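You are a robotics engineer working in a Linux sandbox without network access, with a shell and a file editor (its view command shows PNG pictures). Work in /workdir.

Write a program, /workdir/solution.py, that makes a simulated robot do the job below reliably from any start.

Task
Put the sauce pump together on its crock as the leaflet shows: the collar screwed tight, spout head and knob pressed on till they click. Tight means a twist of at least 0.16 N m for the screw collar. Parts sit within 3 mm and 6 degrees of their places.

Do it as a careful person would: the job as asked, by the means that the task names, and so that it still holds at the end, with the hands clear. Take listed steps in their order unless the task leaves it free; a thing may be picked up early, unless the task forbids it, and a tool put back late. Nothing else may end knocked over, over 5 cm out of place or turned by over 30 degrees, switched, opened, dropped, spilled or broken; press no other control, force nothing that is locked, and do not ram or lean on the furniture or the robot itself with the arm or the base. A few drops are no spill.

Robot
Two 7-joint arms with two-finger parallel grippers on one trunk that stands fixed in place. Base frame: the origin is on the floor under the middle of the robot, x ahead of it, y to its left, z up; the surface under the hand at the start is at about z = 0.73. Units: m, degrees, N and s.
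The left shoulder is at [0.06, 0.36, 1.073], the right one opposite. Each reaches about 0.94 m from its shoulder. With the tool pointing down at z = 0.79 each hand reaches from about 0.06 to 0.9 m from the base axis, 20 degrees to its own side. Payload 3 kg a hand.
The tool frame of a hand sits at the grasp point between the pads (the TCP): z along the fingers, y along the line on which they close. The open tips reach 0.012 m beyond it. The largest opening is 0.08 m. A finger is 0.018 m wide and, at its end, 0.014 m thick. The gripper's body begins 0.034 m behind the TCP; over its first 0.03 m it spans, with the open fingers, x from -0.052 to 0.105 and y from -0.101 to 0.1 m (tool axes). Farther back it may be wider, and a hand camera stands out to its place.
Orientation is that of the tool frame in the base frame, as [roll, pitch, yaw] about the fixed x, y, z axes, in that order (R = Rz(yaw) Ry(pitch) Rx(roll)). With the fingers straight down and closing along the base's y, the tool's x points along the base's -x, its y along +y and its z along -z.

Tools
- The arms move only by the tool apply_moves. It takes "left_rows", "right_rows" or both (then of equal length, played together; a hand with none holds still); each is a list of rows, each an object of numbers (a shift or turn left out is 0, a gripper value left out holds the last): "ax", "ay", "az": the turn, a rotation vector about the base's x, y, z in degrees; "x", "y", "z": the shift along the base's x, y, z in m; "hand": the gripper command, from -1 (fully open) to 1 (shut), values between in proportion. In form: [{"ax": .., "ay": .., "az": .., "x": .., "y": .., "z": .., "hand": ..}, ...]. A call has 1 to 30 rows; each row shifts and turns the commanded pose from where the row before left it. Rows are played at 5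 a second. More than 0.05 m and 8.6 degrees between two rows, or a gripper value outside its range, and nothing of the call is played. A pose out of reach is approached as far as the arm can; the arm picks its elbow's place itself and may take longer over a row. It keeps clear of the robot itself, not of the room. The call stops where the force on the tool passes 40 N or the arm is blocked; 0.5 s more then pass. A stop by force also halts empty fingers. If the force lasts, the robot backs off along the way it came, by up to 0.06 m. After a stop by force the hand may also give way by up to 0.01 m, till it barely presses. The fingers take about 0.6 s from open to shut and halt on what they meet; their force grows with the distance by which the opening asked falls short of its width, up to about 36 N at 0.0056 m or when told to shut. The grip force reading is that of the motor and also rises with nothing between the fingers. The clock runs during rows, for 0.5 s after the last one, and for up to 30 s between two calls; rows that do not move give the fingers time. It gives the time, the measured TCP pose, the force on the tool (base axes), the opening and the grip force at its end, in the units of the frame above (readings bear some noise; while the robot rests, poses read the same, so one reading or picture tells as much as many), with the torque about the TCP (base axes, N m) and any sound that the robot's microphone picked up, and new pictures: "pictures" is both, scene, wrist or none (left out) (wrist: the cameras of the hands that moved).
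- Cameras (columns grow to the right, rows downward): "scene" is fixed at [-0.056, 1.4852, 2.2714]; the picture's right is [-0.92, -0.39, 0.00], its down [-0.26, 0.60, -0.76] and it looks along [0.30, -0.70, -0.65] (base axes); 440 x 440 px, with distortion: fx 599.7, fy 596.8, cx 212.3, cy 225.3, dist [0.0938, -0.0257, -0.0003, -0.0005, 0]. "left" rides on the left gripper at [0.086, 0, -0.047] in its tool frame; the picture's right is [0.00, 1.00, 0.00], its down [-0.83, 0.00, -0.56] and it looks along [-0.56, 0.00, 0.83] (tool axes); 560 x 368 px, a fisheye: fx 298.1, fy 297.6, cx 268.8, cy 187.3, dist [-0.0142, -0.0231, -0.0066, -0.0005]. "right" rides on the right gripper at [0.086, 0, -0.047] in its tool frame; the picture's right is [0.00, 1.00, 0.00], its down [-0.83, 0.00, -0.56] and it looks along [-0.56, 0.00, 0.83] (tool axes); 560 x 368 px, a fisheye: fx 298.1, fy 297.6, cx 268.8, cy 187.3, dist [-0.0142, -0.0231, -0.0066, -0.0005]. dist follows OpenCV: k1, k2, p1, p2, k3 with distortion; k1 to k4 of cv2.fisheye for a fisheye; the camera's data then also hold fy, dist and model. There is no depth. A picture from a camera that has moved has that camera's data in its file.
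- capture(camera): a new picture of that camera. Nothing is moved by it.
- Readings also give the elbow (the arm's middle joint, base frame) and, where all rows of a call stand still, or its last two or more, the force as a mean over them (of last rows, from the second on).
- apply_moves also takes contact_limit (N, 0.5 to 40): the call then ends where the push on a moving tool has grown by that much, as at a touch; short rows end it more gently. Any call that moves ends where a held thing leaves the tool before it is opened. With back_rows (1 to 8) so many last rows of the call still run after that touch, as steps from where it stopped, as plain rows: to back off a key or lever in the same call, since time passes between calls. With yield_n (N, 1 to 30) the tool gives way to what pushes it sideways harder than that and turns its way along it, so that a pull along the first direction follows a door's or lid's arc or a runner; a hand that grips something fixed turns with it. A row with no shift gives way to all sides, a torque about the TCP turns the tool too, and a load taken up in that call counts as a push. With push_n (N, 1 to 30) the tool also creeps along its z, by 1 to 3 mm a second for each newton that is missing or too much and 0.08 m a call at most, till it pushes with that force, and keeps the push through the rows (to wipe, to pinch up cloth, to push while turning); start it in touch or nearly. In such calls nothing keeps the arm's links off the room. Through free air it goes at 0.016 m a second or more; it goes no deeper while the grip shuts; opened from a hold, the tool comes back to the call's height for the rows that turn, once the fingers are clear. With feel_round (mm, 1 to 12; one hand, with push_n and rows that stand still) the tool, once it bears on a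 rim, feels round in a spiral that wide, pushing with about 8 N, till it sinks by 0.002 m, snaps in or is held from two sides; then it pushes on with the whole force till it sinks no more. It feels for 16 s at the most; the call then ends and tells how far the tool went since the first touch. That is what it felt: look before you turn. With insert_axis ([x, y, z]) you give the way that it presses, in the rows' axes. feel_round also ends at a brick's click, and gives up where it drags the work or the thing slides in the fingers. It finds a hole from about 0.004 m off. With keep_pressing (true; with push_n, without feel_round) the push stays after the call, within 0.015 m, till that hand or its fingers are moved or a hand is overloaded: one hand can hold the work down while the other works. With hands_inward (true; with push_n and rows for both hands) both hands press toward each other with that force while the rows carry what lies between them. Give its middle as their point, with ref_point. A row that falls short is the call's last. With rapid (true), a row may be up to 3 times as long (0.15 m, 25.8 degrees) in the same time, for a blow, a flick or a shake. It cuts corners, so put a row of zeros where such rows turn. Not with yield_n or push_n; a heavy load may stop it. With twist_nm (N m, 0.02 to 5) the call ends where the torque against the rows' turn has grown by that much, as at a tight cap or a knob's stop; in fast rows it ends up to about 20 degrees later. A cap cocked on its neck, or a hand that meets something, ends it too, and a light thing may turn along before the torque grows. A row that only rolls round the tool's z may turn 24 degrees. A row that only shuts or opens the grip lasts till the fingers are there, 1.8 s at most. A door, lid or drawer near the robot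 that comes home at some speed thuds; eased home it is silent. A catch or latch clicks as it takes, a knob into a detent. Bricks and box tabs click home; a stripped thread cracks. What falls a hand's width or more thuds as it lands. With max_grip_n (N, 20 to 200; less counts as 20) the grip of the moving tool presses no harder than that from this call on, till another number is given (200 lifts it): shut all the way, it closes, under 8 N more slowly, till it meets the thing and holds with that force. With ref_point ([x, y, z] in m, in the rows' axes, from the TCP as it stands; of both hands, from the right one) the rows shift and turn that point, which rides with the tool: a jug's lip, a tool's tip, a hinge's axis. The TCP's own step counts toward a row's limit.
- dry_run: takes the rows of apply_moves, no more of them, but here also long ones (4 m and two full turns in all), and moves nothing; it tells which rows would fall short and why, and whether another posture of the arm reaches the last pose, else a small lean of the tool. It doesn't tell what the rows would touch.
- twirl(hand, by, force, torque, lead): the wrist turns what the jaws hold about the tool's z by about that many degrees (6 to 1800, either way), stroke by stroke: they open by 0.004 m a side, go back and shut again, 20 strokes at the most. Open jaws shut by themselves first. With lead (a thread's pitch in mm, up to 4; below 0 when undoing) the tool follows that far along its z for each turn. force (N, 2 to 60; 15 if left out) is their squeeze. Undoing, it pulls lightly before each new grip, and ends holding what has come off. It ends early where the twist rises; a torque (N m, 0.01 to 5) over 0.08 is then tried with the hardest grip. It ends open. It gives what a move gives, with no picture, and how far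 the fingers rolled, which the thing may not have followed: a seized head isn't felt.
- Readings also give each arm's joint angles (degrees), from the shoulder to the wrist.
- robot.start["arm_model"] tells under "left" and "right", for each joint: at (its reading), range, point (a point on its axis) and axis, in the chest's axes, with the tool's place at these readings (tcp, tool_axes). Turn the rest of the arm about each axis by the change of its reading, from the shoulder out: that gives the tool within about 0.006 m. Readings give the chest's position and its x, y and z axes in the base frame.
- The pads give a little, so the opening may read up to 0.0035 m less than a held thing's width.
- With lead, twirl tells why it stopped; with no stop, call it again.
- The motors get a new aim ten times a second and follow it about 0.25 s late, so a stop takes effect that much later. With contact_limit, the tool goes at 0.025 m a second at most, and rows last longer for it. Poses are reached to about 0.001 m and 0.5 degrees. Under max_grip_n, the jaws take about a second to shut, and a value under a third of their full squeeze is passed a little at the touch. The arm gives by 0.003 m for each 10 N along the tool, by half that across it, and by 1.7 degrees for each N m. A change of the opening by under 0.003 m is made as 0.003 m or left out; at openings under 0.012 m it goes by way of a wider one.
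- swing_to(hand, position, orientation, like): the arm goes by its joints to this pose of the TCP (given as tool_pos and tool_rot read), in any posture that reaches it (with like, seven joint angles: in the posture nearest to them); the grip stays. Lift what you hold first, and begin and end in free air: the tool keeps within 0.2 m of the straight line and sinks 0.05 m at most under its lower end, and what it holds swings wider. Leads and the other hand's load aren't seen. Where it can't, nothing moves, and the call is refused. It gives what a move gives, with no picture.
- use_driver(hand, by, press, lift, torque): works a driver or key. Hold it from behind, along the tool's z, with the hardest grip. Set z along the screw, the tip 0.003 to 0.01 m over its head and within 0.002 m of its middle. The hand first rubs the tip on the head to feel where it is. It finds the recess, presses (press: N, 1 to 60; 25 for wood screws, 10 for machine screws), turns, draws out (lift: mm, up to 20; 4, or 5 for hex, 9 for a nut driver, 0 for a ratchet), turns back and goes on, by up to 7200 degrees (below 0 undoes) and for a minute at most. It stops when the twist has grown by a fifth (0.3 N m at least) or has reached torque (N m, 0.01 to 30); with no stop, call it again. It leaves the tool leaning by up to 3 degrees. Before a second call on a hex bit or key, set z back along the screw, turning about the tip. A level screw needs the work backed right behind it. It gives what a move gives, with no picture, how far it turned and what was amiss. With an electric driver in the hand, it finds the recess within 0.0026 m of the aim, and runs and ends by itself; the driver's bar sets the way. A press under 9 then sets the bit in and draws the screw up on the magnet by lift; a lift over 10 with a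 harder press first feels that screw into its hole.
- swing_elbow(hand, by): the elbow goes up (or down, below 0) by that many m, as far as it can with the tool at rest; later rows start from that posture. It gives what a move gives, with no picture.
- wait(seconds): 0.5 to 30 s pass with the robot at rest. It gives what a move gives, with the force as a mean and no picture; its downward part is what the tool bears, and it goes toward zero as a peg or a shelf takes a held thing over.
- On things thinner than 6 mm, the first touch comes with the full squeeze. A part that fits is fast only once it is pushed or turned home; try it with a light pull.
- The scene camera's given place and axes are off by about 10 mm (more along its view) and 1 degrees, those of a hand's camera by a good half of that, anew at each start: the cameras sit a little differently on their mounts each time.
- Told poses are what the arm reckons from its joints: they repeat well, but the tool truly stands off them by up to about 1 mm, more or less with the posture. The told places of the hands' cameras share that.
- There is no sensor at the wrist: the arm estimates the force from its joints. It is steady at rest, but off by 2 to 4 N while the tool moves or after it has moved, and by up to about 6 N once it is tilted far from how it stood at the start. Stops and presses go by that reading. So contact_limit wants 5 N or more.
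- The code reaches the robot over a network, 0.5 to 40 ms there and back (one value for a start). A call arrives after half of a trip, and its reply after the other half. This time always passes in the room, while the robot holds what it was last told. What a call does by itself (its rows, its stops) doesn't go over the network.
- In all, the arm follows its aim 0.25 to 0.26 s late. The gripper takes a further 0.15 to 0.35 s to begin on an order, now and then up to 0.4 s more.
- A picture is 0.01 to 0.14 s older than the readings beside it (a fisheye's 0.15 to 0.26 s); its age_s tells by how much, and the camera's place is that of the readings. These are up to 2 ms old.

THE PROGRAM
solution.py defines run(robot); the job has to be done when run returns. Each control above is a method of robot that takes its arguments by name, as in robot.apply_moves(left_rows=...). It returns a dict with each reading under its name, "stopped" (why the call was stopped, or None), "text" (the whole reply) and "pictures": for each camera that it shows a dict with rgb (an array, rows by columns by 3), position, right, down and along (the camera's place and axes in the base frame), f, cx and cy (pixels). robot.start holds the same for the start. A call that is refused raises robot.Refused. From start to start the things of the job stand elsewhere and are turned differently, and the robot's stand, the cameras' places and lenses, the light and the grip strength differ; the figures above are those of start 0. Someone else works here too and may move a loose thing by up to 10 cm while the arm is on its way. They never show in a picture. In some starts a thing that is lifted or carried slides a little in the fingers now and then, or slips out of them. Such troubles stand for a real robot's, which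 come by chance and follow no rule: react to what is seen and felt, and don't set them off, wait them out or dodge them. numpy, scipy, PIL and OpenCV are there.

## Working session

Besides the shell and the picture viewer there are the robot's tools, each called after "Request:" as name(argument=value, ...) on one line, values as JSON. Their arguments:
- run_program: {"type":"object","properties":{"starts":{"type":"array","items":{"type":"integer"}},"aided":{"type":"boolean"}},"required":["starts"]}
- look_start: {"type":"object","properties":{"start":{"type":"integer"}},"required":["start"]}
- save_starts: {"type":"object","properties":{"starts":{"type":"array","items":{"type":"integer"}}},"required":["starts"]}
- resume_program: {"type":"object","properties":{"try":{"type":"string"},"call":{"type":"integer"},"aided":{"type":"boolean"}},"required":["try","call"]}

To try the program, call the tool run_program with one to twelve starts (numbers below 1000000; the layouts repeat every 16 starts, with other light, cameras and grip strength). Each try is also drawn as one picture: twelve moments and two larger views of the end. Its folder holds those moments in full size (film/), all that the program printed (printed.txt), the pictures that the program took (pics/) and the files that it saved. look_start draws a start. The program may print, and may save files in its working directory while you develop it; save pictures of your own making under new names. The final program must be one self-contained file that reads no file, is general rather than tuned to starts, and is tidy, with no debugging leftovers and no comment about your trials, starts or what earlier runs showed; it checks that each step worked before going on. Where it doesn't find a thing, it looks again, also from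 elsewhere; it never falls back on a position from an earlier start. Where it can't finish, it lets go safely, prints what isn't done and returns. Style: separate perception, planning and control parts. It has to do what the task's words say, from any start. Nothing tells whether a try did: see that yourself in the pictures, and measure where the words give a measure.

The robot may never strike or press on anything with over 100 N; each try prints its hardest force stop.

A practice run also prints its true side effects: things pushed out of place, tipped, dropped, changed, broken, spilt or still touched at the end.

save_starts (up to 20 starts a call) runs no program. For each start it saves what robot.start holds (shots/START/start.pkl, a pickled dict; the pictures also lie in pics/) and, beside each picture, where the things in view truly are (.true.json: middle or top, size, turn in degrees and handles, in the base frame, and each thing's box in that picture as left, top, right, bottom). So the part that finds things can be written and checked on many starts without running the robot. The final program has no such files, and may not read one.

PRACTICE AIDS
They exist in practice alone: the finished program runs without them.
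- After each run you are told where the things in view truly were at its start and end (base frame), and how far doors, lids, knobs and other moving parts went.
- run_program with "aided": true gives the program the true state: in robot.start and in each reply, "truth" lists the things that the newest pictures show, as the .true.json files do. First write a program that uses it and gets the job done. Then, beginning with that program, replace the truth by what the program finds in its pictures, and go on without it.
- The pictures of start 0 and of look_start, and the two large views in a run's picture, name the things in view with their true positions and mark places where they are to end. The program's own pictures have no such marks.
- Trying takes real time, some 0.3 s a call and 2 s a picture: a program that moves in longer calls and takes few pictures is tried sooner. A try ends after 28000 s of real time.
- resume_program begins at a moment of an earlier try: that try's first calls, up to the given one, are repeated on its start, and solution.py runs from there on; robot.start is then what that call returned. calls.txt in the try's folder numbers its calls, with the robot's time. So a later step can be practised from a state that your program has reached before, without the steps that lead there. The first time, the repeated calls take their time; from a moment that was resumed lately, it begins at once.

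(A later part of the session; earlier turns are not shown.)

Request:
run_program(starts=[0,1,6], aided=true)

```text
start 0: the program ran to its end; ended at 738 s after 444 calls; force stops 0; side effects: none; picture: runs/018_start0/film.png
truly, at the start (base frame, m): sauce crock middle [0.723, -0.07, 0.782], turned -4.0 degrees; crock lid middle [0.763, 0.222, 0.744], turned 38.0 degrees; pump barrel middle [0.66, 0.057, 0.794], turned -87.0 degrees; valve ball middle [0.863, -0.159, 0.739], turned 121.0 degrees; pump spring middle [0.53, -0.123, 0.76], turned 54.0 degrees; pump plunger middle [0.582, -0.047, 0.774], turned 165.0 degrees; screw collar middle [0.624, 0.195, 0.747], turned -126.0 degrees; spout head middle [0.555, 0.079, 0.747], turned -118.0 degrees; push knob middle [0.764, 0.104, 0.74], turned -103.0 degrees; large tier middle [0.61, -0.347, 0.743], turned -90.0 degrees; small parts board middle [0.6, -0.137, 0.742], turned -90.0 degrees; tier spacer middle [0.59, -0.477, 0.738], turned -90.0 degrees; fountain basin middle [0.78, -0.332, 0.745], turned -90.0 degrees; crank grip middle [0.65, 0.375, 0.752], turned -90.0 degrees; tier spacer middle [0.59, -0.557, 0.738], turned -90.0 degrees; fountain base middle [0.74, -0.517, 0.772], turned -90.0 degrees
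truly, at the end (base frame, m): sauce crock middle [0.728, -0.067, 0.782], turned -41.0 degrees; crock lid middle [0.727, -0.067, 0.842], turned -144.0 degrees; pump plunger middle [0.727, -0.066, 0.874], turned 56.0 degrees; screw collar middle [0.727, -0.067, 0.859], turned 146.0 degrees; spout head middle [0.706, -0.091, 0.923], turned -42.0 degrees; push knob middle [0.727, -0.066, 0.942], turned -45.0 degrees; tier spacer middle [0.59, -0.477, 0.738], turned -90.0 degrees; churn crank middle [0.6, 0.485, 0.753], turned -90.0 degrees; tier spacer middle [0.59, -0.557, 0.738], turned -90.0 degrees; large tier middle [0.61, -0.347, 0.743], turned -90.0 degrees; crank grip middle [0.65, 0.375, 0.752], turned -90.0 degrees
Setback: the collar slipped out of the fingers

start 1: the program ran to its end; ended at 999 s after 496 calls; force stops 0; side effects: none; picture: runs/018_start1/film.png
truly, at the start (base frame, m): sauce crock middle [0.696, 0.151, 0.782], turned 68.0 degrees; crock lid middle [0.557, 0.255, 0.744], turned 0.0 degrees; pump barrel middle [0.713, 0.034, 0.794], turned 87.0 degrees; valve ball middle [0.666, -0.113, 0.739], turned 160.0 degrees; pump spring middle [0.577, -0.2, 0.76], turned 42.0 degrees; pump plunger middle [0.566, 0.077, 0.774], turned -84.0 degrees; screw collar middle [0.537, 0.142, 0.747], turned 12.0 degrees; spout head middle [0.811, 0.024, 0.747], turned -123.0 degrees; push knob middle [0.827, 0.216, 0.74], turned -122.0 degrees; large tier middle [0.61, -0.297, 0.743], turned -90.0 degrees; crank grip middle [0.65, 0.425, 0.752], turned -90.0 degrees; small parts board middle [0.6, -0.087, 0.742], turned -90.0 degrees; fountain basin middle [0.78, -0.282, 0.745], turned -90.0 degrees; crank nut middle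 [0.72, 0.425, 0.741], turned -90.0 degrees; tier spacer middle [0.59, -0.427, 0.738], turned -90.0 degrees; churn crank middle [0.6, 0.535, 0.753], turned -90.0 degrees
truly, at the end (base frame, m): sauce crock middle [0.698, 0.15, 0.782], turned 67.0 degrees; crock lid middle [0.697, 0.15, 0.842], turned -9.0 degrees; pump plunger middle [0.697, 0.149, 0.874], turned -121.0 degrees; screw collar middle [0.697, 0.15, 0.863], turned 35.0 degrees; spout head middle [0.811, 0.024, 0.747], turned -123.0 degrees; push knob middle [0.72, -0.041, 0.74], turned -152.0 degrees; tier spacer middle [0.59, -0.507, 0.738], turned -90.0 degrees; tier spacer middle [0.59, -0.427, 0.738], turned -90.0 degrees; churn crank middle [0.6, 0.535, 0.753], turned -90.0 degrees; crank grip middle [0.65, 0.425, 0.752], turned -90.0 degrees; large tier middle [0.61, -0.297, 0.743], turned -90.0 degrees
Setback: the left arm doesn't reach [0.836 0.006 0.958]
Setback: the left arm doesn't reach [0.835 0.006 0.958]
Setback: the left arm doesn't reach [0.835 0.006 0.958]
Setback: the left arm doesn't reach [0.835 0.006 0.958]
Setback: the left arm doesn't reach [0.835 0.006 0.958]
Not done: spout head, knob (the left arm doesn't reach [0.835 0.006 0.958])

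start 6: the program ran to its end; ended at 786 s after 463 calls; force stops 0; side effects: none; picture: runs/018_start6/film.png
truly, at the start (base frame, m): sauce crock middle [0.685, 0.118, 0.782], turned -87.0 degrees; crock lid middle [0.744, 0.286, 0.744], turned 138.0 degrees; pump barrel middle [0.78, -0.005, 0.794], turned 28.0 degrees; valve ball middle [0.723, -0.085, 0.739], turned 23.0 degrees; pump spring middle [0.795, 0.091, 0.76], turned -124.0 degrees; pump plunger middle [0.789, 0.157, 0.774], turned 131.0 degrees; screw collar middle [0.606, 0.29, 0.747], turned 76.0 degrees; spout head middle [0.578, 0.166, 0.747], turned 178.0 degrees; push knob middle [0.51, 0.197, 0.74], turned 64.0 degrees; large tier middle [0.56, -0.247, 0.743], turned -90.0 degrees; small parts board middle [0.55, -0.037, 0.742], turned -90.0 degrees; fountain basin middle [0.73, -0.232, 0.745], turned -90.0 degrees; crank grip middle [0.6, 0.475, 0.752], turned -90.0 degrees; tier spacer middle [0.54, -0.377, 0.738], turned -90.0 degrees; fountain base middle [0.69, -0.417, 0.772], turned -90.0 degrees; crank nut middle [0.67, 0.475, 0.741], turned -90.0 degrees
truly, at the end (base frame, m): sauce crock middle [0.694, 0.119, 0.782], turned -109.0 degrees; crock lid middle [0.694, 0.119, 0.842], turned 105.0 degrees; pump plunger middle [0.694, 0.12, 0.874], turned 25.0 degrees; screw collar middle [0.694, 0.119, 0.859], turned 25.0 degrees; spout head middle [0.663, 0.129, 0.924], turned -107.0 degrees; push knob middle [0.694, 0.12, 0.942], turned 77.0 degrees; tier spacer middle [0.54, -0.457, 0.738], turned -90.0 degrees; tier spacer middle [0.54, -0.377, 0.738], turned -90.0 degrees; crank grip middle [0.6, 0.475, 0.752], turned -90.0 degrees; churn crank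 middle [0.55, 0.585, 0.753], turned -90.0 degrees; crank nut middle [0.67, 0.475, 0.741], turned -90.0 degrees; can lid middle [0.65, 0.58, 0.743], turned -90.0 degrees; large tier middle [0.56, -0.247, 0.743], turned -90.0 degrees
Setback: the lid isn't where it was
```

```bash
cd /workdir && cut -c1-220 runs/018_start0/trace.txt
```

```text
cands collar False [0.77, 0.38, 0.3]
cands knob False [0.76, 0.35, 0.25]
cands barrel False [0.69, 0.24, 0.2]
cands lid False [0.77, 0.44, 0.3]
cands spout head False [0.63, 0.32, 0.0]
cands plunger False [0.66, 0.29, 0.0]
cands spring False [0.6, 0.25, 0.0]
cands ball False [0.59, 0.38, 0.09]
   survey crock err [ 0.4 -0.2 -0. ]  #27
   survey collar err [ 0.2 -1.   0.3]  #27
   survey knob err [-0.1 -0.5  0.2]  #27
   survey barrel err [ 0.2 -0.4  0.5]  #27
   survey lid err [ 0.1 -1.1  0.2]  #27
   survey spout  err [-0.6  0.1  0.7] spin 0.1 #27
   survey plunge err [ 0.5 -0.5  0.8]  #27
   survey spring err [0.2 0.8 0.2]  #27
   survey ball err [0.1 0.6 0. ]  #27
TAKE lid left 48 -5 11 None
   rest 0.80 lid err [ 0.2 -1.7 -0.4]  #30
   rest 0.74 lid err [ 0.2 -0.9  0.3]  #33
     both lid err [ 0.1 -1.1  0.4]  #33
  grip 0.0392 [-0.1 -0.3 -0.3]
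     held 0.68 d [-1.1 -0.1 -0.1] swing 0.2 nominal lid err [-0.3  0.6  0.5]  #42
     ADOPTED lid err [ 0.3 -0.3  0.6]  #42
   pump 0.70 crock err [ 0.8 -1.2 -0. ]  #42
     held 0.70 d [ 0.  -0.3 -0.1] swing -0.1 nominal lid err [-0.4 -0.2  0.5]  #44
   pump 0.67 crock err [ 0.4 -1.3 -0. ]  #44
  aim [-0.7 -0.5 12.4]
  short 0.3 [-0.5 -1.6  6.2] False
     at lid err [ 0.5 -0.5  0.3]  #47
  released []
   pump 0.71 lid err [ 0.7 -0.8  0. ]  #52
     seated 0.70 lid err [ 0.7 -0.8  0.3]  #52
TAKE barrel right 66 0 4 None
   rest 0.69 barrel err [ 0.8 -0.1 -0.2]  #57
   rest 0.73 barrel err [0.5 0.4 0.5]  #60
     both barrel err [0.5 0.2 0.5]  #60
  grip 0.0311 [ 0.3 -0.4 -0.1]
     held 0.81 d [ 0.2  0.  -0.3] swing -0.0 nominal barrel err [0.7 0.  0.5]  #69
   pump 0.82 lid err [1.2 1.4 0. ]  #69
     held 0.82 d [ 0.3  0.2 -0.4] swing -0.1 nominal barrel err [ 0.2  0.1 -0.1]  #71
   pump 0.80 lid err [1.1 1.6 0. ]  #71
  aim [ -0.2   0.7 114.2]
  short 0.2 [-1.1 -0.1  7.7] False
     at barrel err [0.6 1.  0.2]  #75
  released []
   pump 0.76 barrel err [1.  1.3 0. ]  #82
     seated 0.74 barrel err [1.  1.3 0.1]  #82
TAKE ball right 12 -13 68 None
   rest 0.49 ball err [-0.1 -4.1  0. ]  #84
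   rest 0.83 ball err [1.5 0.4 0. ]  #87
  grip 0.0166 [ 0.2 -0.1 -0. ]
     held 0.36 d [-0.1 -0.1  2.6] swing -0.1 nominal ball err [-0.1  1.5  3.3]  TILT 3 #96
     ADOPTED ball err [0.4 2.  0.8]  TILT 3 #96
   pump 0.72 barrel err [0.8 0.8 0. ]  #96
     held 0.46 d [-1.6  0.   0.9] swing 0.4 nominal ball err [ 1.3  1.5 -0. ]  TILT 3 #98
     ADOPTED ball err [ 2.2  2.9 -0.6]  TILT 3 #98
   pump 0.70 barrel err [0.6 0.8 0. ]  #98
  aim [ 0.9 -0.5  5.9]
  short -0.7 [ 1.5  0.8 -1.2] False
     at ball err [ 1.4  3.1 -0.8]  TILT 3 #101
  released []
   pump 0.69 barrel err [1.  0.8 0. ]  #106
  bore view 108
TAKE spring right 58 0 0 None
   rest 0.66 spring err [0.4 0.  0.2]  #110
   rest 0.55 spring err [-1.2 -1.6  0.2]  #113
     both spring err [0.2 0.3 0.2]  #113
  grip 0.0245 [ 0.  -0.6  0.3]
     held 0.57 d [-2.2 -0.3  1.9] swing 0.5 nominal spring err [-0.2  0.5  0.7]  TILT 1 #122
     ADOPTED spring err [ 1.1  2.  -1.1]  TILT 1 #122
   pump 0.78 barrel err [1.4 0.7 0. ]  #122
     held 0.62 d [ 2.5  0.  -1.1] swing -0.6 nominal spring err [ 1.5  1.8 -1.1]  #124
     ADOPTED spring err [ 0.2  0.1 -0. ]  #124
   pump 0.75 barrel err [0.7 0.9 0. ]  #124
  aim [-0.7 -0.7 44.5]
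  short 0.1 [0.7 0.1 0.5] False
     at spring err [ 0.5 -0.1  0.2]  TILT 1 #128
  released []
   pump 0.76 barrel err [1.  0.2 0. ]  #133
  bore view 135
TAKE plunger right 41 0 0 None
   rest 0.65 plunge err [0.3 0.4 0.7]  #137
   rest 0.73 plunge err [0.9 0.1 0.8]  #140
     both plunge err [0.7 0.1 1. ]  #140
  grip 0.0113 [-0.  -0.3 -0.3]
     held 0.80 d [ 0.1 -0.2  0.4] swing -0.1 nominal plunge err [-0.1  1.1  0.8]  #149
   pump 0.79 barrel err [ 1.1 -0.1  0. ]  #149
     held 0.80 d [ 0.3 -0.4  0.3] swing -0.3 nominal plunge err [0.  1.1 0.8]  #151
   pump 0.73 barrel err [ 1.1 -0.   0. ]  #151
  aim [ 0.3 -0.4 48.4]
  short 0.8 [-2.7 -0.3  7.3] False
     at plunge err [-0.4  0.9  0.8]  #155
  released []
   pump 0.72 plunge err [0.5 0.8 0. ]  #162
     seated 0.59 plunge err [ 0.5  0.8 -0.4]  #162
TAKE collar right 54 -5 8 None
   rest 0.80 collar err [ 0.8 -0.1  0.1]  #164
   rest 0.76 collar err [ 0.9  1.  -0.3]  #167
     both collar err [ 0.7  0.7 -0.1]  #167
  grip 0.05 [-0.3  0.1 -0. ]
   >> call 174 t=316.7 stopped in row 4 (right hand): the held thing left the tool; the commanded pose is now the measured one
SLIP [0.62468722 0.19581326 0.87068134] 0.0385 0.05
SETBACK the collar slipped out of the fingers
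   TRUTH lid [0.763, 0.222, 0.744] -> [0.724, -0.07, 0.842] tilt 0 yaw -60.0
   TRUTH barrel [0.66, 0.057, 0.794] -> [0.725, -0.07, 0.809] tilt 0 yaw -96.0
   TRUTH ball [0.863, -0.159, 0.739] -> [0.724, -0.069, 0.758] tilt 37 yaw 158.0
   TRUTH spring [0.53, -0.123, 0.76] -> [0.724, -0.07, 0.8] tilt 0 yaw 38.0
   TRUTH plunger [0.582, -0.047, 0.774] -> [0.725, -0.07, 0.874] tilt 0 yaw 180.0
   TRUTH collar [0.624, 0.195, 0.747] -> [0.625, 0.197, 0.747] tilt 0 yaw -134.0
cands collar False [0.81, 0.38, 0.3]
cands collar True [0.35, 0.35, 0.35]
cands knob False [0.84, 0.36, 0.26]
cands spout head False [0.65, 0.33, 0.33]
   survey crock err [ 0.9 -0.1 -0. ]  #204
   survey lid err [ 0.1 -0.   0. ]  #204
   survey barrel err [-0.4 -0.2  0. ]  #204
   survey plunge err [ 0.3 -0.1  0. ]  #204
   survey collar err [ 0.  -0.8  0.2]  #204
   survey knob err [-0.  -0.6  0.1]  #204
   survey spout  err [-0.5  0.   0.4] spin 1.3 #204
TAKE collar right 52 -5 9 None
   rest 0.80 collar err [ 0.1 -0.   0. ]  #206
   rest 0.73 collar err [ 0.6  1.3 -0.2]  #209
     both collar err [0.4 0.7 0.1]  #209
  grip 0.0499 [-0.1 -0.3 -0.3]
     held 0.84 d [ 0.2  0.  -0.1] swing 0.1 nominal collar err [-0.1  0.9  0.7]  #218
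   pump 0.71 plunge err [0.9 1.4 0. ]  #218
     held 0.83 d [ 0.1 -0.1  0.3] swing 0.0 nominal collar err [0.1 0.8 0.3]  #220
   pump 0.73 plunge err [1.2 1.6 0. ]  #220
  aim [ 0.5  0.5 72.6]
  short 0.4 [-2.5 -0.3  0.2] True
     at collar err [0.6 0.9 0.4]  #224
  released []
   pump 0.76 collar err [1.1 0.1 0. ]  #229
     seated 0.70 collar err [ 1.1  0.1 -0.5]  #229
   pump 0.77 collar err [0.3 0.5 0. ]  #231
     collar collar err [ 0.3  0.5 -0.6]  #231
  collar at 8.4
  stroke 0.8862 0.8832 0.0499 0.03 -13 -3 -6 2 -12 -11 -11 -4 1 15 23 15 9 2 1 6
    yaws collar, lid, crock -15 -15 -15 -15 -15 -15 -15 -16 -14 -15 -15 -15 -15 -15 -15 -16 | 0 0 0 0 0 0 0 0 0 0 0 -1 0 0 0 0 | 0 0 0 0 0 0 0 0 0 0 0 0 -1 0 0 0 |
   pump 0.78 collar err [ 0.2  0.9 -0.6]  #260
     collar collar err [ 0.2  0.9 -0.6]  #260
  collar at 6.4
  stroke 0.8853 0.8833 0.0497 -0.06 -4 -12 -2 -10 1 -6 6 22 8 4 15 17 -2 29 8 6
    yaws collar, lid, crock -15 -15 -16 -15 -15 -15 -15 -15 -14 -16 -15 -15 -15 -15 -15 -15 | 0 0 0 0 0 0 0 0 0 -1 0 0 0 0 0 0 | 0 0 0 0 0 0 0 0 0 -1 0 0 0 0 0 0 |
   pump 0.77 collar err [-0.5  0.2 -0.6]  #288
     collar collar err [-0.5  0.2 -0.7]  #288
  collar at 4.3
  stroke 0.8859 0.8835 0.0491 -0.08 -2 -8 -12 0 -8 5 -1 3 17 4 6 2 8 4 2 13
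    yaws collar, lid, crock -15 -15 -15 -16 -15 -15 -15 -15 -15 -15 -15 -15 -15 -16 -14 -15 | 0 0 0 0 0 0 0 0 0 -1 0 0 0 0 0 0 | 0 0 0 0 0 0 0 0 0 0 0 -1 0 0 0 0 |
   pump 0.79 collar err [-0.5  0.2 -0.7]  #316
     collar collar err [-0.5  0.2 -0.5]  #316
  collar at 2.5
  stroke 0.8849 0.8833 0.0484 -0.05 -1 0 -8 -5 0 4 8 2 10 -3 4 2 4 10 11 0
    yaws collar, lid, crock -15 -16 -15 -15 -15 -15 -15 -15 -15 -15 -15 -15 -15 -15 -15 -15 | 0 0 0 0 0 -1 0 -1 0 0 0 0 0 0 0 0 | 0 0 0 0 0 0 0 -1 0 0 0 0 0 0 0 0 |
   pump 0.78 collar err [-0.   0.6 -0.5]  #344
     collar collar err [-0.   0.6 -0.8]  #344
  collar at 0.2
  stroke 0.886 0.8834 0.0484 -0.01 -4 -7 -3 -14 7 -12 8 8 28 17 29 35 30
    yaws collar, lid, crock -15 -14 -15 -15 -15 -15 -16 -14 -14 -15 -15 -15 -15 | 0 0 0 0 0 0 -1 0 -15 -15 -14 -15 -15 | 0 0 0 0 0 0 0 -1 -12 -7 -12 0 -1 |
   pump 0.79 collar err [0.5 0.4 0. ]  #367
     collar collar err [ 0.5  0.4 -1. ]  #367
  collar at -1.0
   pump 0.76 collar err [-0.1  1.2 -1. ]  #369
  label -131.0 0.56 -131.0
   pump 0.74 collar err [ 1.   1.2 -1. ]  #371
  label -131.5 0.62 -131.0
TAKE spout head right -20 0 2 None
   rest 0.69 spout  err [0.  1.1 0.3] spin -0.6 #373
   rest 0.60 spout  err [-0.3  0.8  0.2] spin 0.0 #376
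     both spout  err [-0.2  0.8  0.1] spin -0.1 #376
  grip 0.0331 [-0.1 -0.  -0.4]
     held 0.73 d [-0.  -0.5 -0.2] swing 0.0 nominal spout  err [-0.1  0.3  0.8] spin -0.4 #385
   pump 0.76 collar err [ 0.4  1.3 -1. ]  #385
     held 0.75 d [-0.4 -0.6 -0.1] swing 0.1 nominal spout  err [ 0.4  0.8 -0.1] spin -0.4 #387
   pump 0.78 collar err [ 1.1  2.1 -1. ]  #387
  aim [-0.3 -0.3 12.3]
  short 0.8 [-1.6 -0.4  6.1] False
     at spout  err [0.6 0.9 0.8] spin -0.8 #390
   >> call 398 t=671.0 heard: snap
  snap ['heard: snap'] 0.008 0.0053 0.0005 [-1.6 -0.4  6.1] [-3.7 -2.5 13.6]
  released ['heard: snap']
   pump 0.67 spout  err [1.2 0.4 1. ] spin -0.5 TILT 1 #406
     seated 0.65 spout  err [1.2 0.4 1. ] spin -0.4 TILT 1 #406
TAKE knob left -48 -10 17 None
   rest 0.75 knob err [-0.2 -1.2  0.1]  #411
   rest 0.80 knob err [ 0.1 -1.   0.4]  #414
     both knob err [ 0.  -0.9  0.5]  #414
  grip 0.0389 [ 0.6  0.7 -0.4]
     held 0.67 d [0.2 0.4 0.2] swing 0.0 nominal knob err [-0.1 -0.7 -0.1]  #423
   pump 0.72 spout  err [ 0.7 -1.1  1. ] spin 0.7 TILT 1 #423
     held 0.64 d [0.4 0.4 0.3] swing -0.1 nominal knob err [ 0.  -0.5  0.3]  #425
   pump 0.75 spout  err [ 1.1 -0.8  1. ] spin 0.6 TILT 1 #425
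  aim [-0.7 -0.4 14.1]
  short 0.1 [-0.9 -0.4  8.4] False
     at knob err [ 0.2 -0.2  0.1]  #428
   >> call 435 t=725.1 heard: snap
  snap ['heard: snap'] 0.007 0.0011 0.0 [-0.9 -0.4  8.4] [-0.9 -1.6 17.8]
  released ['heard: snap']
   pump 0.68 knob err [ 0.2 -0.9 -0. ]  #443
     seated 0.82 knob err [ 0.2 -0.9  0.7]  #443
```

```bash
cd /workdir && for s in 1 6; do grep -vE "^   (survey|pump|rest)|cands|both|aim" runs/018_start$s/trace.txt | cut -c1-220; echo ------; done
```

```text
TAKE lid left -43 0 4 None
  grip 0.0388 [-0.1  0.4 -0.4]
     held 0.75 d [ 0.2  0.  -0.2] swing -0.1 nominal lid err [-0.3 -1.2  0.4]  #42
     held 0.74 d [ 0.2  0.3 -0.1] swing -0.0 nominal lid err [ 0.2 -0.7  0.8]  #44
  short 0.3 [ 1.7 -0.8 -1.9] True
     at lid err [-0.3 -1.   0.3]  #47
  released []
     seated 0.58 lid err [-0.8 -0.8  0.3]  #52
TAKE barrel left -58 0 0 None
  grip 0.031 [-0.1  0.3 -0.7]
     held 0.63 d [ 0.2 -0.3  8.1] swing 0.0 nominal barrel err [ 0.9 -0.5  8.2]  #66
     ADOPTED barrel err [ 0.7 -0.4  0.1]  #66
     held 0.64 d [ 0.1 -0.  -0.4] swing -0.0 nominal barrel err [-0.5 -0.7  0.4]  TILT 1 #68
  short -0.2 [-0.4  0.   4. ] False
     at barrel err [ 0.3 -0.3 -0.2]  #72
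  released []
     seated 0.72 barrel err [-0.3 -0.5 -0.1]  #79
TAKE ball left -180 0 10 None
  grip 0.0163 [ 0.4 -0.5  0.3]
     held 0.45 d [0.3 0.1 0.2] swing 0.3 nominal ball err [ 0.5 -1.6 -0. ]  TILT 1 #93
     held 0.47 d [ 0.2 -0.1  0.1] swing 1.0 nominal ball err [ 0.8 -1.3  0.2]  TILT 1 #95
  short 0.8 [ 0.4 -0.3  1. ] False
     at ball err [ 0.6 -1.7  0.5]  TILT 1 #98
   >> call 99 t=191.3 heard: thud
  released ['heard: thud']
  bore view 105
TAKE spring left -78 0 0 None
  grip 0.0245 [ 0.5  0.8 -0.1]
     held 0.65 d [-0.2  0.3 -0. ] swing 0.1 nominal spring err [ 0.6 -0.8  0.3]  TILT 1 #119
     held 0.63 d [-0.5 -0.1 -0.2] swing -0.1 nominal spring err [-0.3 -0.6 -0.3]  TILT 1 #121
  short 0.1 [ 1.4 -0.4 -0.2] False
     at spring err [ 0.2 -0.5  0.2]  TILT 1 #125
  released []
  bore view 132
TAKE knob left -18 -5 24 [ 0.72 -0.04  0.73]
  grip 0.0382 [0.  0.  0.1]
     held 0.65 d [-0.   0.   0.1] swing 0.1 nominal knob err [-0.1 -0.2  0.4]  #146
TAKE plunger left -21 0 1 None
  grip 0.0112 [-0.5  0.2 -0.5]
     held 0.74 d [ 0.5 -0.7  0.1] swing -0.2 nominal plunge err [-0.4 -0.8  0.9]  TILT 1 #165
     held 0.74 d [ 0.3 -0.3  0.3] swing -0.1 nominal plunge err [ 0.3 -0.9  1.1]  #167
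  short 1.0 [-0.2  0.   5.9] False
     at plunge err [-0.1 -0.4  1. ]  #171
  released []
     seated 0.60 plunge err [-0.7 -0.2 -0.2]  #178
TAKE collar left -53 0 0 None
  grip 0.0498 [-0.1 -0.2  0. ]
     held 0.58 d [0.1 0.1 0.2] swing 0.1 nominal collar err [-0.  -0.8  0.7]  #192
     held 0.61 d [ 0.2  0.1 -0.2] swing -0.1 nominal collar err [-0.5 -0.2  0.4]  #194
  short 0.4 [-1.6  0.3 -0.1] True
     at collar err [-0.1 -0.8  0.4]  #198
  released []
     seated 0.72 collar err [-0.8 -0.8 -0.6]  #203
     collar collar err [-0.4 -1.  -0.3]  #205
  collar at 8.7
  stroke 0.8859 0.884 0.0496 0.22 11 7 16 14 5 19 1 6 18 6 20 11 5 25 21 24
    yaws collar, lid, crock -15 -14 -16 -15 -14 -15 -16 -14 -15 -15 -15 -15 -15 -15 -15 -15 | 0 0 0 0 0 0 0 0 0 0 0 0 0 0 -1 0 | 0 0 0 0 0 0 0 0 0 0 0 0 0 0 0 0 |
     collar collar err [-0.4 -1.6 -0.3]  #234
  collar at 6.7
  stroke 0.8856 0.8839 0.0496 -0.02 1 6 7 27 28 19 13 9 27 15 11 15 3 14 22 21
    yaws collar, lid, crock -15 -15 -15 -15 -15 -15 -15 -15 -15 -15 -15 -15 -15 -15 -15 -15 | 0 0 0 0 0 0 0 0 0 0 0 0 0 0 0 0 | 0 0 0 -1 0 0 0 0 0 0 0 0 0 0 0 0 |
     collar collar err [ 0.4 -0.7 -0.7]  #262
  collar at 4.3
  stroke 0.8854 0.8838 0.049 0.01 8 24 9 12 17 23 5 23 17 6 13 22 34 16 43
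    yaws collar, lid, crock -14 -15 -15 -15 -15 -15 -15 -15 -15 -15 -15 -15 -15 -15 -15 | 0 0 0 0 0 0 0 0 0 0 0 0 0 0 0 | 0 0 0 0 0 0 0 0 0 0 0 0 0 0 0 |
     collar collar err [-0.7 -1.2 -0.3]  #287
  collar at 2.7
  label -23.0 0.72 -23.0
  label -23.5 1.27 -23.0
TAKE spout head left -194 25 73 None
   >> call 300 t=509.9 left hand out of reach, approached as far as the arm can: row 3 (row 3: the arm is stretched; short by 0.002 m and 3.0 degrees)
   >> call 301 t=510.7 left hand out of reach, approached as far as the arm can: row 1 (row 1: the arm is stretched; short by 0.001 m and 6.0 degrees)
   >> call 302 t=511.5 left hand out of reach, approached as far as the arm can: row 1 (row 1: the arm is stretched; short by 0.002 m and 6.0 degrees)
SETBACK the left arm doesn't reach [0.836 0.006 0.958]
   TRUTH crock [0.696, 0.151, 0.782] -> [0.698, 0.15, 0.782] tilt 0 yaw 67.0
   TRUTH lid [0.557, 0.255, 0.744] -> [0.697, 0.15, 0.842] tilt 0 yaw -9.0
   TRUTH barrel [0.713, 0.034, 0.794] -> [0.697, 0.149, 0.809] tilt 0 yaw 89.0
   TRUTH ball [0.666, -0.113, 0.739] -> [0.697, 0.149, 0.758] tilt 92 yaw -116.0
   TRUTH spring [0.577, -0.2, 0.76] -> [0.697, 0.15, 0.8] tilt 0 yaw 60.0
   TRUTH plunger [0.566, 0.077, 0.774] -> [0.697, 0.149, 0.874] tilt 0 yaw -121.0
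   TRUTH collar [0.537, 0.142, 0.747] -> [0.697, 0.15, 0.863] tilt 0 yaw 35.0
   TRUTH knob [0.827, 0.216, 0.74] -> [0.72, -0.041, 0.74] tilt 0 yaw -152.0
   >> call 306 t=516.4 left hand out of reach, approached as far as the arm can: row 1 (row 1: the arm is stretched; short by 0.005 m and 0.0 degrees)
  label -23.0 0.74 -23.0
  label -23.5 1.39 -23.0
TAKE spout head left -194 25 76 None
   >> call 348 t=632.3 left hand out of reach, approached as far as the arm can: row 3 (row 3: joint 3 at its end (1 is at the shoulder); short by 0.001 m and 3.0 degrees)
   >> call 349 t=633.6 left hand out of reach, approached as far as the arm can: row 1 (row 1: the arm is stretched; short by 0.002 m and 4.0 degrees)
   >> call 350 t=634.6 left hand out of reach, approached as far as the arm can: row 1 (row 1: the arm is stretched; short by 0.001 m and 6.0 degrees)
SETBACK the left arm doesn't reach [0.835 0.006 0.958]
   TRUTH crock [0.696, 0.151, 0.782] -> [0.698, 0.15, 0.782] tilt 0 yaw 67.0
   TRUTH lid [0.557, 0.255, 0.744] -> [0.697, 0.15, 0.842] tilt 0 yaw -9.0
   TRUTH barrel [0.713, 0.034, 0.794] -> [0.697, 0.149, 0.809] tilt 0 yaw 89.0
   TRUTH ball [0.666, -0.113, 0.739] -> [0.697, 0.149, 0.758] tilt 92 yaw -116.0
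   TRUTH spring [0.577, -0.2, 0.76] -> [0.697, 0.15, 0.8] tilt 0 yaw 60.0
   TRUTH plunger [0.566, 0.077, 0.774] -> [0.697, 0.149, 0.874] tilt 0 yaw -121.0
   TRUTH collar [0.537, 0.142, 0.747] -> [0.697, 0.15, 0.863] tilt 0 yaw 35.0
   TRUTH knob [0.827, 0.216, 0.74] -> [0.72, -0.041, 0.74] tilt 0 yaw -152.0
   >> call 354 t=639.2 left hand out of reach, approached as far as the arm can: row 1 (row 1: the arm is stretched; short by 0.006 m and 0.0 degrees)
  label -23.0 0.77 -23.0
  label -24.0 1.1 -23.0
TAKE spout head left -194 25 69 None
   >> call 396 t=752.0 left hand out of reach, approached as far as the arm can: row 3 (row 3: the arm is stretched; short by 0.002 m and 4.0 degrees)
   >> call 397 t=752.9 left hand out of reach, approached as far as the arm can: row 1 (row 1: the arm is stretched; short by 0.001 m and 6.0 degrees)
   >> call 398 t=754.0 left hand out of reach, approached as far as the arm can: row 1 (row 1: the arm is stretched; short by 0.001 m and 6.0 degrees)
SETBACK the left arm doesn't reach [0.835 0.006 0.958]
   TRUTH crock [0.696, 0.151, 0.782] -> [0.698, 0.15, 0.782] tilt 0 yaw 67.0
   TRUTH lid [0.557, 0.255, 0.744] -> [0.697, 0.15, 0.842] tilt 0 yaw -9.0
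   TRUTH barrel [0.713, 0.034, 0.794] -> [0.697, 0.149, 0.809] tilt 0 yaw 89.0
   TRUTH ball [0.666, -0.113, 0.739] -> [0.697, 0.149, 0.758] tilt 92 yaw -116.0
   TRUTH spring [0.577, -0.2, 0.76] -> [0.697, 0.15, 0.8] tilt 0 yaw 60.0
   TRUTH plunger [0.566, 0.077, 0.774] -> [0.697, 0.149, 0.874] tilt 0 yaw -121.0
   TRUTH collar [0.537, 0.142, 0.747] -> [0.697, 0.15, 0.863] tilt 0 yaw 35.0
   TRUTH knob [0.827, 0.216, 0.74] -> [0.72, -0.041, 0.74] tilt 0 yaw -152.0
  label -23.0 0.76 -23.0
  label -23.5 1.18 -23.0
TAKE spout head left -194 25 67 None
   >> call 442 t=869.2 left hand out of reach, approached as far as the arm can: row 3 (row 3: the arm is stretched; short by 0.002 m and 4.0 degrees)
   >> call 443 t=870.0 left hand out of reach, approached as far as the arm can: row 1 (row 1: the arm is stretched; short by 0.002 m and 6.0 degrees)
   >> call 444 t=870.7 left hand out of reach, approached as far as the arm can: row 1 (row 1: the arm is stretched; short by 0.002 m and 6.0 degrees)
SETBACK the left arm doesn't reach [0.835 0.006 0.958]
   TRUTH crock [0.696, 0.151, 0.782] -> [0.698, 0.15, 0.782] tilt 0 yaw 67.0
   TRUTH lid [0.557, 0.255, 0.744] -> [0.697, 0.15, 0.842] tilt 0 yaw -9.0
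   TRUTH barrel [0.713, 0.034, 0.794] -> [0.697, 0.149, 0.809] tilt 0 yaw 89.0
   TRUTH ball [0.666, -0.113, 0.739] -> [0.697, 0.149, 0.758] tilt 92 yaw -116.0
   TRUTH spring [0.577, -0.2, 0.76] -> [0.697, 0.15, 0.8] tilt 0 yaw 60.0
   TRUTH plunger [0.566, 0.077, 0.774] -> [0.697, 0.149, 0.874] tilt 0 yaw -121.0
   TRUTH collar [0.537, 0.142, 0.747] -> [0.697, 0.15, 0.863] tilt 0 yaw 35.0
   TRUTH knob [0.827, 0.216, 0.74] -> [0.72, -0.041, 0.74] tilt 0 yaw -152.0
   >> call 448 t=875.3 left hand out of reach, approached as far as the arm can: row 1 (row 1: the arm is stretched; short by 0.007 m and 0.0 degrees)
  label -23.0 0.77 -23.0
  label -23.5 1.42 -23.0
TAKE spout head left -194 25 73 None
   >> call 490 t=989.1 left hand out of reach, approached as far as the arm can: row 3 (row 3: the arm is stretched; short by 0.002 m and 4.0 degrees)
   >> call 491 t=989.8 left hand out of reach, approached as far as the arm can: row 1 (row 1: the arm is stretched; short by 0.002 m and 6.0 degrees)
   >> call 492 t=990.9 left hand out of reach, approached as far as the arm can: row 1 (row 1: the arm is stretched; short by 0.002 m and 7.0 degrees)
SETBACK the left arm doesn't reach [0.835 0.006 0.958]
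   TRUTH crock [0.696, 0.151, 0.782] -> [0.698, 0.15, 0.782] tilt 0 yaw 67.0
   TRUTH lid [0.557, 0.255, 0.744] -> [0.697, 0.15, 0.842] tilt 0 yaw -9.0
   TRUTH barrel [0.713, 0.034, 0.794] -> [0.697, 0.149, 0.809] tilt 0 yaw 89.0
   TRUTH ball [0.666, -0.113, 0.739] -> [0.697, 0.149, 0.758] tilt 92 yaw -116.0
   TRUTH spring [0.577, -0.2, 0.76] -> [0.697, 0.15, 0.8] tilt 0 yaw 60.0
   TRUTH plunger [0.566, 0.077, 0.774] -> [0.697, 0.149, 0.874] tilt 0 yaw -121.0
   TRUTH collar [0.537, 0.142, 0.747] -> [0.697, 0.15, 0.863] tilt 0 yaw 35.0
   TRUTH knob [0.827, 0.216, 0.74] -> [0.72, -0.041, 0.74] tilt 0 yaw -152.0
   >> call 495 t=994.2 left hand out of reach, approached as far as the arm can: row 1 (row 1: the arm is stretched; short by 0.007 m and 0.0 degrees)
------
TAKE lid left -37 0 4 None
   MOVED crock lid [0.744, 0.286, 0.744] -> [0.707, 0.247, 0.744] yaw 138.0 138.0 call 32 tcps [0.745, 0.2864, 0.7959] [0.38, -0.4803, 1.0801]
SETBACK the lid isn't where it was
   TRUTH lid [0.744, 0.286, 0.744] -> [0.707, 0.247, 0.744] tilt 0 yaw 138.0
TAKE lid left -56 0 0 None
  grip 0.0387 [ 0.2  0.5 -0.4]
     held 0.73 d [-0.1  0.  -0.2] swing 0.4 nominal lid err [-0.1 -0.4  0.9]  #77
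     held 0.72 d [ 0.2  0.1 -0.2] swing 0.3 nominal lid err [-0.3  0.1  0.4]  #79
  short 0.2 [ 0.6  0.4 -1.4] True
     at lid err [ 0.  -0.6  0.2]  #82
  released []
     seated 0.63 lid err [-0.1 -0.3  0.6]  #87
TAKE barrel left -31 -10 14 None
  grip 0.0309 [-0.3  0.2  0. ]
     held 0.67 d [-0.4 -0.3  0.1] swing 0.1 nominal barrel err [-0.2 -0.5  0.4]  #101
     held 0.67 d [ 0.  -0.1  0. ] swing 0.1 nominal barrel err [-0.2 -0.8 -0.1]  #103
  short 0.1 [-1.6  1.8  5.4] False
     at barrel err [-0.3 -0.2  0.1]  #107
  released []
     seated 0.68 barrel err [-0.7  0.6 -0.1]  #114
TAKE ball right 51 -5 9 None
  grip 0.0162 [0.  0.7 0. ]
     held 0.55 d [-0.2  0.2  0.1] swing 0.1 nominal ball err [-0.2  0.1  0.8]  TILT 1 #131
     held 0.58 d [-0.1 -0.1 -0. ] swing -0.0 nominal ball err [-0.4  0.3  0.1]  TILT 1 #133
  short 0.8 [-0.2 -0.6 -1.7] False
     at ball err [0.5 0.3 0.9]  TILT 1 #136
   >> call 137 t=298.3 heard: thud
  released ['heard: thud']
  bore view 143
TAKE spring left 27 -5 41 None
  grip 0.0243 [ 0.6  0.2 -0.9]
     held 0.56 d [-0.   0.1  0.2] swing 0.2 nominal spring err [ 0.1 -1.1  0. ]  #160
     held 0.52 d [0.3 0.4 0. ] swing 0.4 nominal spring err [ 0.4 -0.9  0.1]  #162
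  short -0.3 [-0.1 -0.1  0.3] False
     at spring err [ 0.4 -1.   0.5]  #166
  released []
  bore view 173
TAKE spout head left -52 -10 46 [ 0.68 -0.06  0.73]
  grip 0.0081 [-0.2 -0.9 -0.1]
     held 0.49 d [ 0.4 -0.2 -0.4] swing 1.1 nominal spout  err [-0.4  0.2  0.4] spin -1.1 TILT 1 #187
TAKE plunger left -23 0 23 None
  grip 0.0111 [ 0.4  0.6 -0.4]
     held 0.76 d [ 0.2 -0.2 -0.2] swing 0.1 nominal plunge err [-0.4 -0.5 -0.1]  #206
     held 0.70 d [-0.1  0.2 -0.9] swing 1.1 nominal plunge err [ 0.2 -0.  -0.4]  #208
  short -0.1 [-1.6  0.4  3.6] False
     at plunge err [ 0.4  0.5 -0.1]  #212
  released []
     seated 0.61 plunge err [ 0.9  0.1 -0.4]  #219
TAKE collar left -38 0 0 None
  grip 0.0498 [-1.   0.1 -0.2]
     held 0.85 d [0.2 0.  0.2] swing 0.0 nominal collar err [ 0.2 -0.6 -0.1]  #233
     held 0.85 d [-0.1  0.  -0. ] swing 0.1 nominal collar err [ 0.7 -1.   0.3]  #235
  short -0.2 [-2.9  1.9  5.3] False
     at collar err [ 0.1 -1.  -0.2]  #239
  released []
     seated 0.71 collar err [-0.6 -0.3 -0.7]  #244
     collar collar err [ 0.  -0.6 -0.2]  #246
  collar at 8.8
  stroke 0.8834 0.8831 0.0492 0.03 5 8 8 19 24 20 13 19 15 17 10 10 23 26 20 13
    yaws collar, lid, crock -15 -15 -15 -15 -15 -15 -15 -15 -15 -15 -15 -16 -15 -15 -15 -15 | 0 0 0 -1 0 0 0 0 0 0 -1 0 0 0 0 0 | 0 -1 0 0 -1 0 0 0 0 0 -1 0 0 0 0 0 |
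     collar collar err [ 0.7  0.3 -0.3]  #275
  collar at 6.7
  stroke 0.8857 0.8832 0.0486 0.01 2 -5 -3 -10 -4 -4 -2 -3 -10 5 6 16 22 20 7 7
    yaws collar, lid, crock -15 -15 -15 -15 -16 -15 -15 -16 -15 -15 -15 -15 -15 -16 -15 -15 | 0 0 0 0 0 0 0 0 0 0 0 0 -1 0 -1 -1 | 0 0 0 0 0 0 0 0 0 0 0 0 0 -1 0 -1 |
     collar collar err [ 0.6  0.9 -0.5]  #303
  collar at 4.5
  stroke 0.8858 0.8833 0.0483 -0.03 -3 5 5 -5 7 -2 -4 -8 -4 6 -4 5 4 11 2 21
    yaws collar, lid, crock -15 -15 -15 -15 -16 -14 -16 -15 -15 -15 -15 -15 -15 -15 -15 -15 | 0 0 0 0 0 0 0 0 0 0 0 0 0 0 -2 0 | 0 0 0 0 0 0 0 0 0 0 0 0 0 0 -1 -1 |
     collar collar err [ 0.6  0.6 -0.7]  #331
  collar at 2.3
  stroke 0.8852 0.8832 0.0483 -0.03 -4 -3 -13 -3 -3 -7 -8 -3 4 3 23 9 28 9 17 15
    yaws collar, lid, crock -14 -15 -15 -15 -15 -15 -15 -16 -14 -15 -15 -15 -15 -15 -15 -15 | 0 0 0 0 0 0 0 0 0 0 0 0 0 0 -1 0 | 0 0 0 0 0 0 0 0 0 0 0 0 0 -1 0 0 |
     collar collar err [ 0.7  0.6 -0.7]  #359
  collar at 0.3
  stroke 0.8856 0.8835 0.0483 0.01 -8 2 -8 2 3 -8 6 18 44 31
    yaws collar, lid, crock -15 -15 -15 -15 -15 -15 -15 -14 -15 -14 | 0 0 0 0 0 0 0 -1 -9 -15 | 0 0 0 0 0 0 0 0 -8 -6 |
     collar collar err [-0.5  0.9 -0.1]  #379
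  collar at -0.1
  label 161.5 0.73 161.0
  label 161.0 1.12 161.0
TAKE spout head left -164 0 3 None
  grip 0.033 [ 1.   0.1 -0.1]
     held 0.67 d [-0.3  0.4  0.1] swing -0.1 nominal spout  err [ 0.3 -0.   0. ] spin -1.2 #403
     held 0.67 d [-0.8  0.5  0. ] swing -0.0 nominal spout  err [0.1 0.2 0.3] spin -1.7 #405
  short 0.8 [0.2 0.1 0.1] True
     at spout  err [-0.5 -0.1 -0.2] spin -1.7 #408
   >> call 419 t=730.7 heard: snap
  snap ['heard: snap'] 0.011 0.0058 0.0 [0.2 0.1 0.1] [ 1.1 -0.1  7.9]
  released ['heard: snap']
     seated 0.62 spout  err [-0.3 -0.8 -0.1] spin -1.1 #427
TAKE knob left -51 0 0 None
  grip 0.039 [-0.3  0.  -0.3]
     held 0.74 d [-0.3  0.1 -0.1] swing 0.1 nominal knob err [-0.1 -0.6 -0.1]  #441
     held 0.74 d [ 0.   0.3 -0.1] swing -0.2 nominal knob err [ 0.3 -0.2  0.5]  #443
  short -0.2 [ 0.6 -0.4  4. ] False
     at knob err [-0.3 -0.5 -0.2]  #446
   >> call 454 t=774.4 heard: snap
  snap ['heard: snap'] 0.008 0.0011 -0.0003 [ 0.6 -0.4  4. ] [-2.8  2.9 15.1]
  released ['heard: snap']
     seated 0.79 knob err [-0.3 -0.3 -0. ]  #462
------
```

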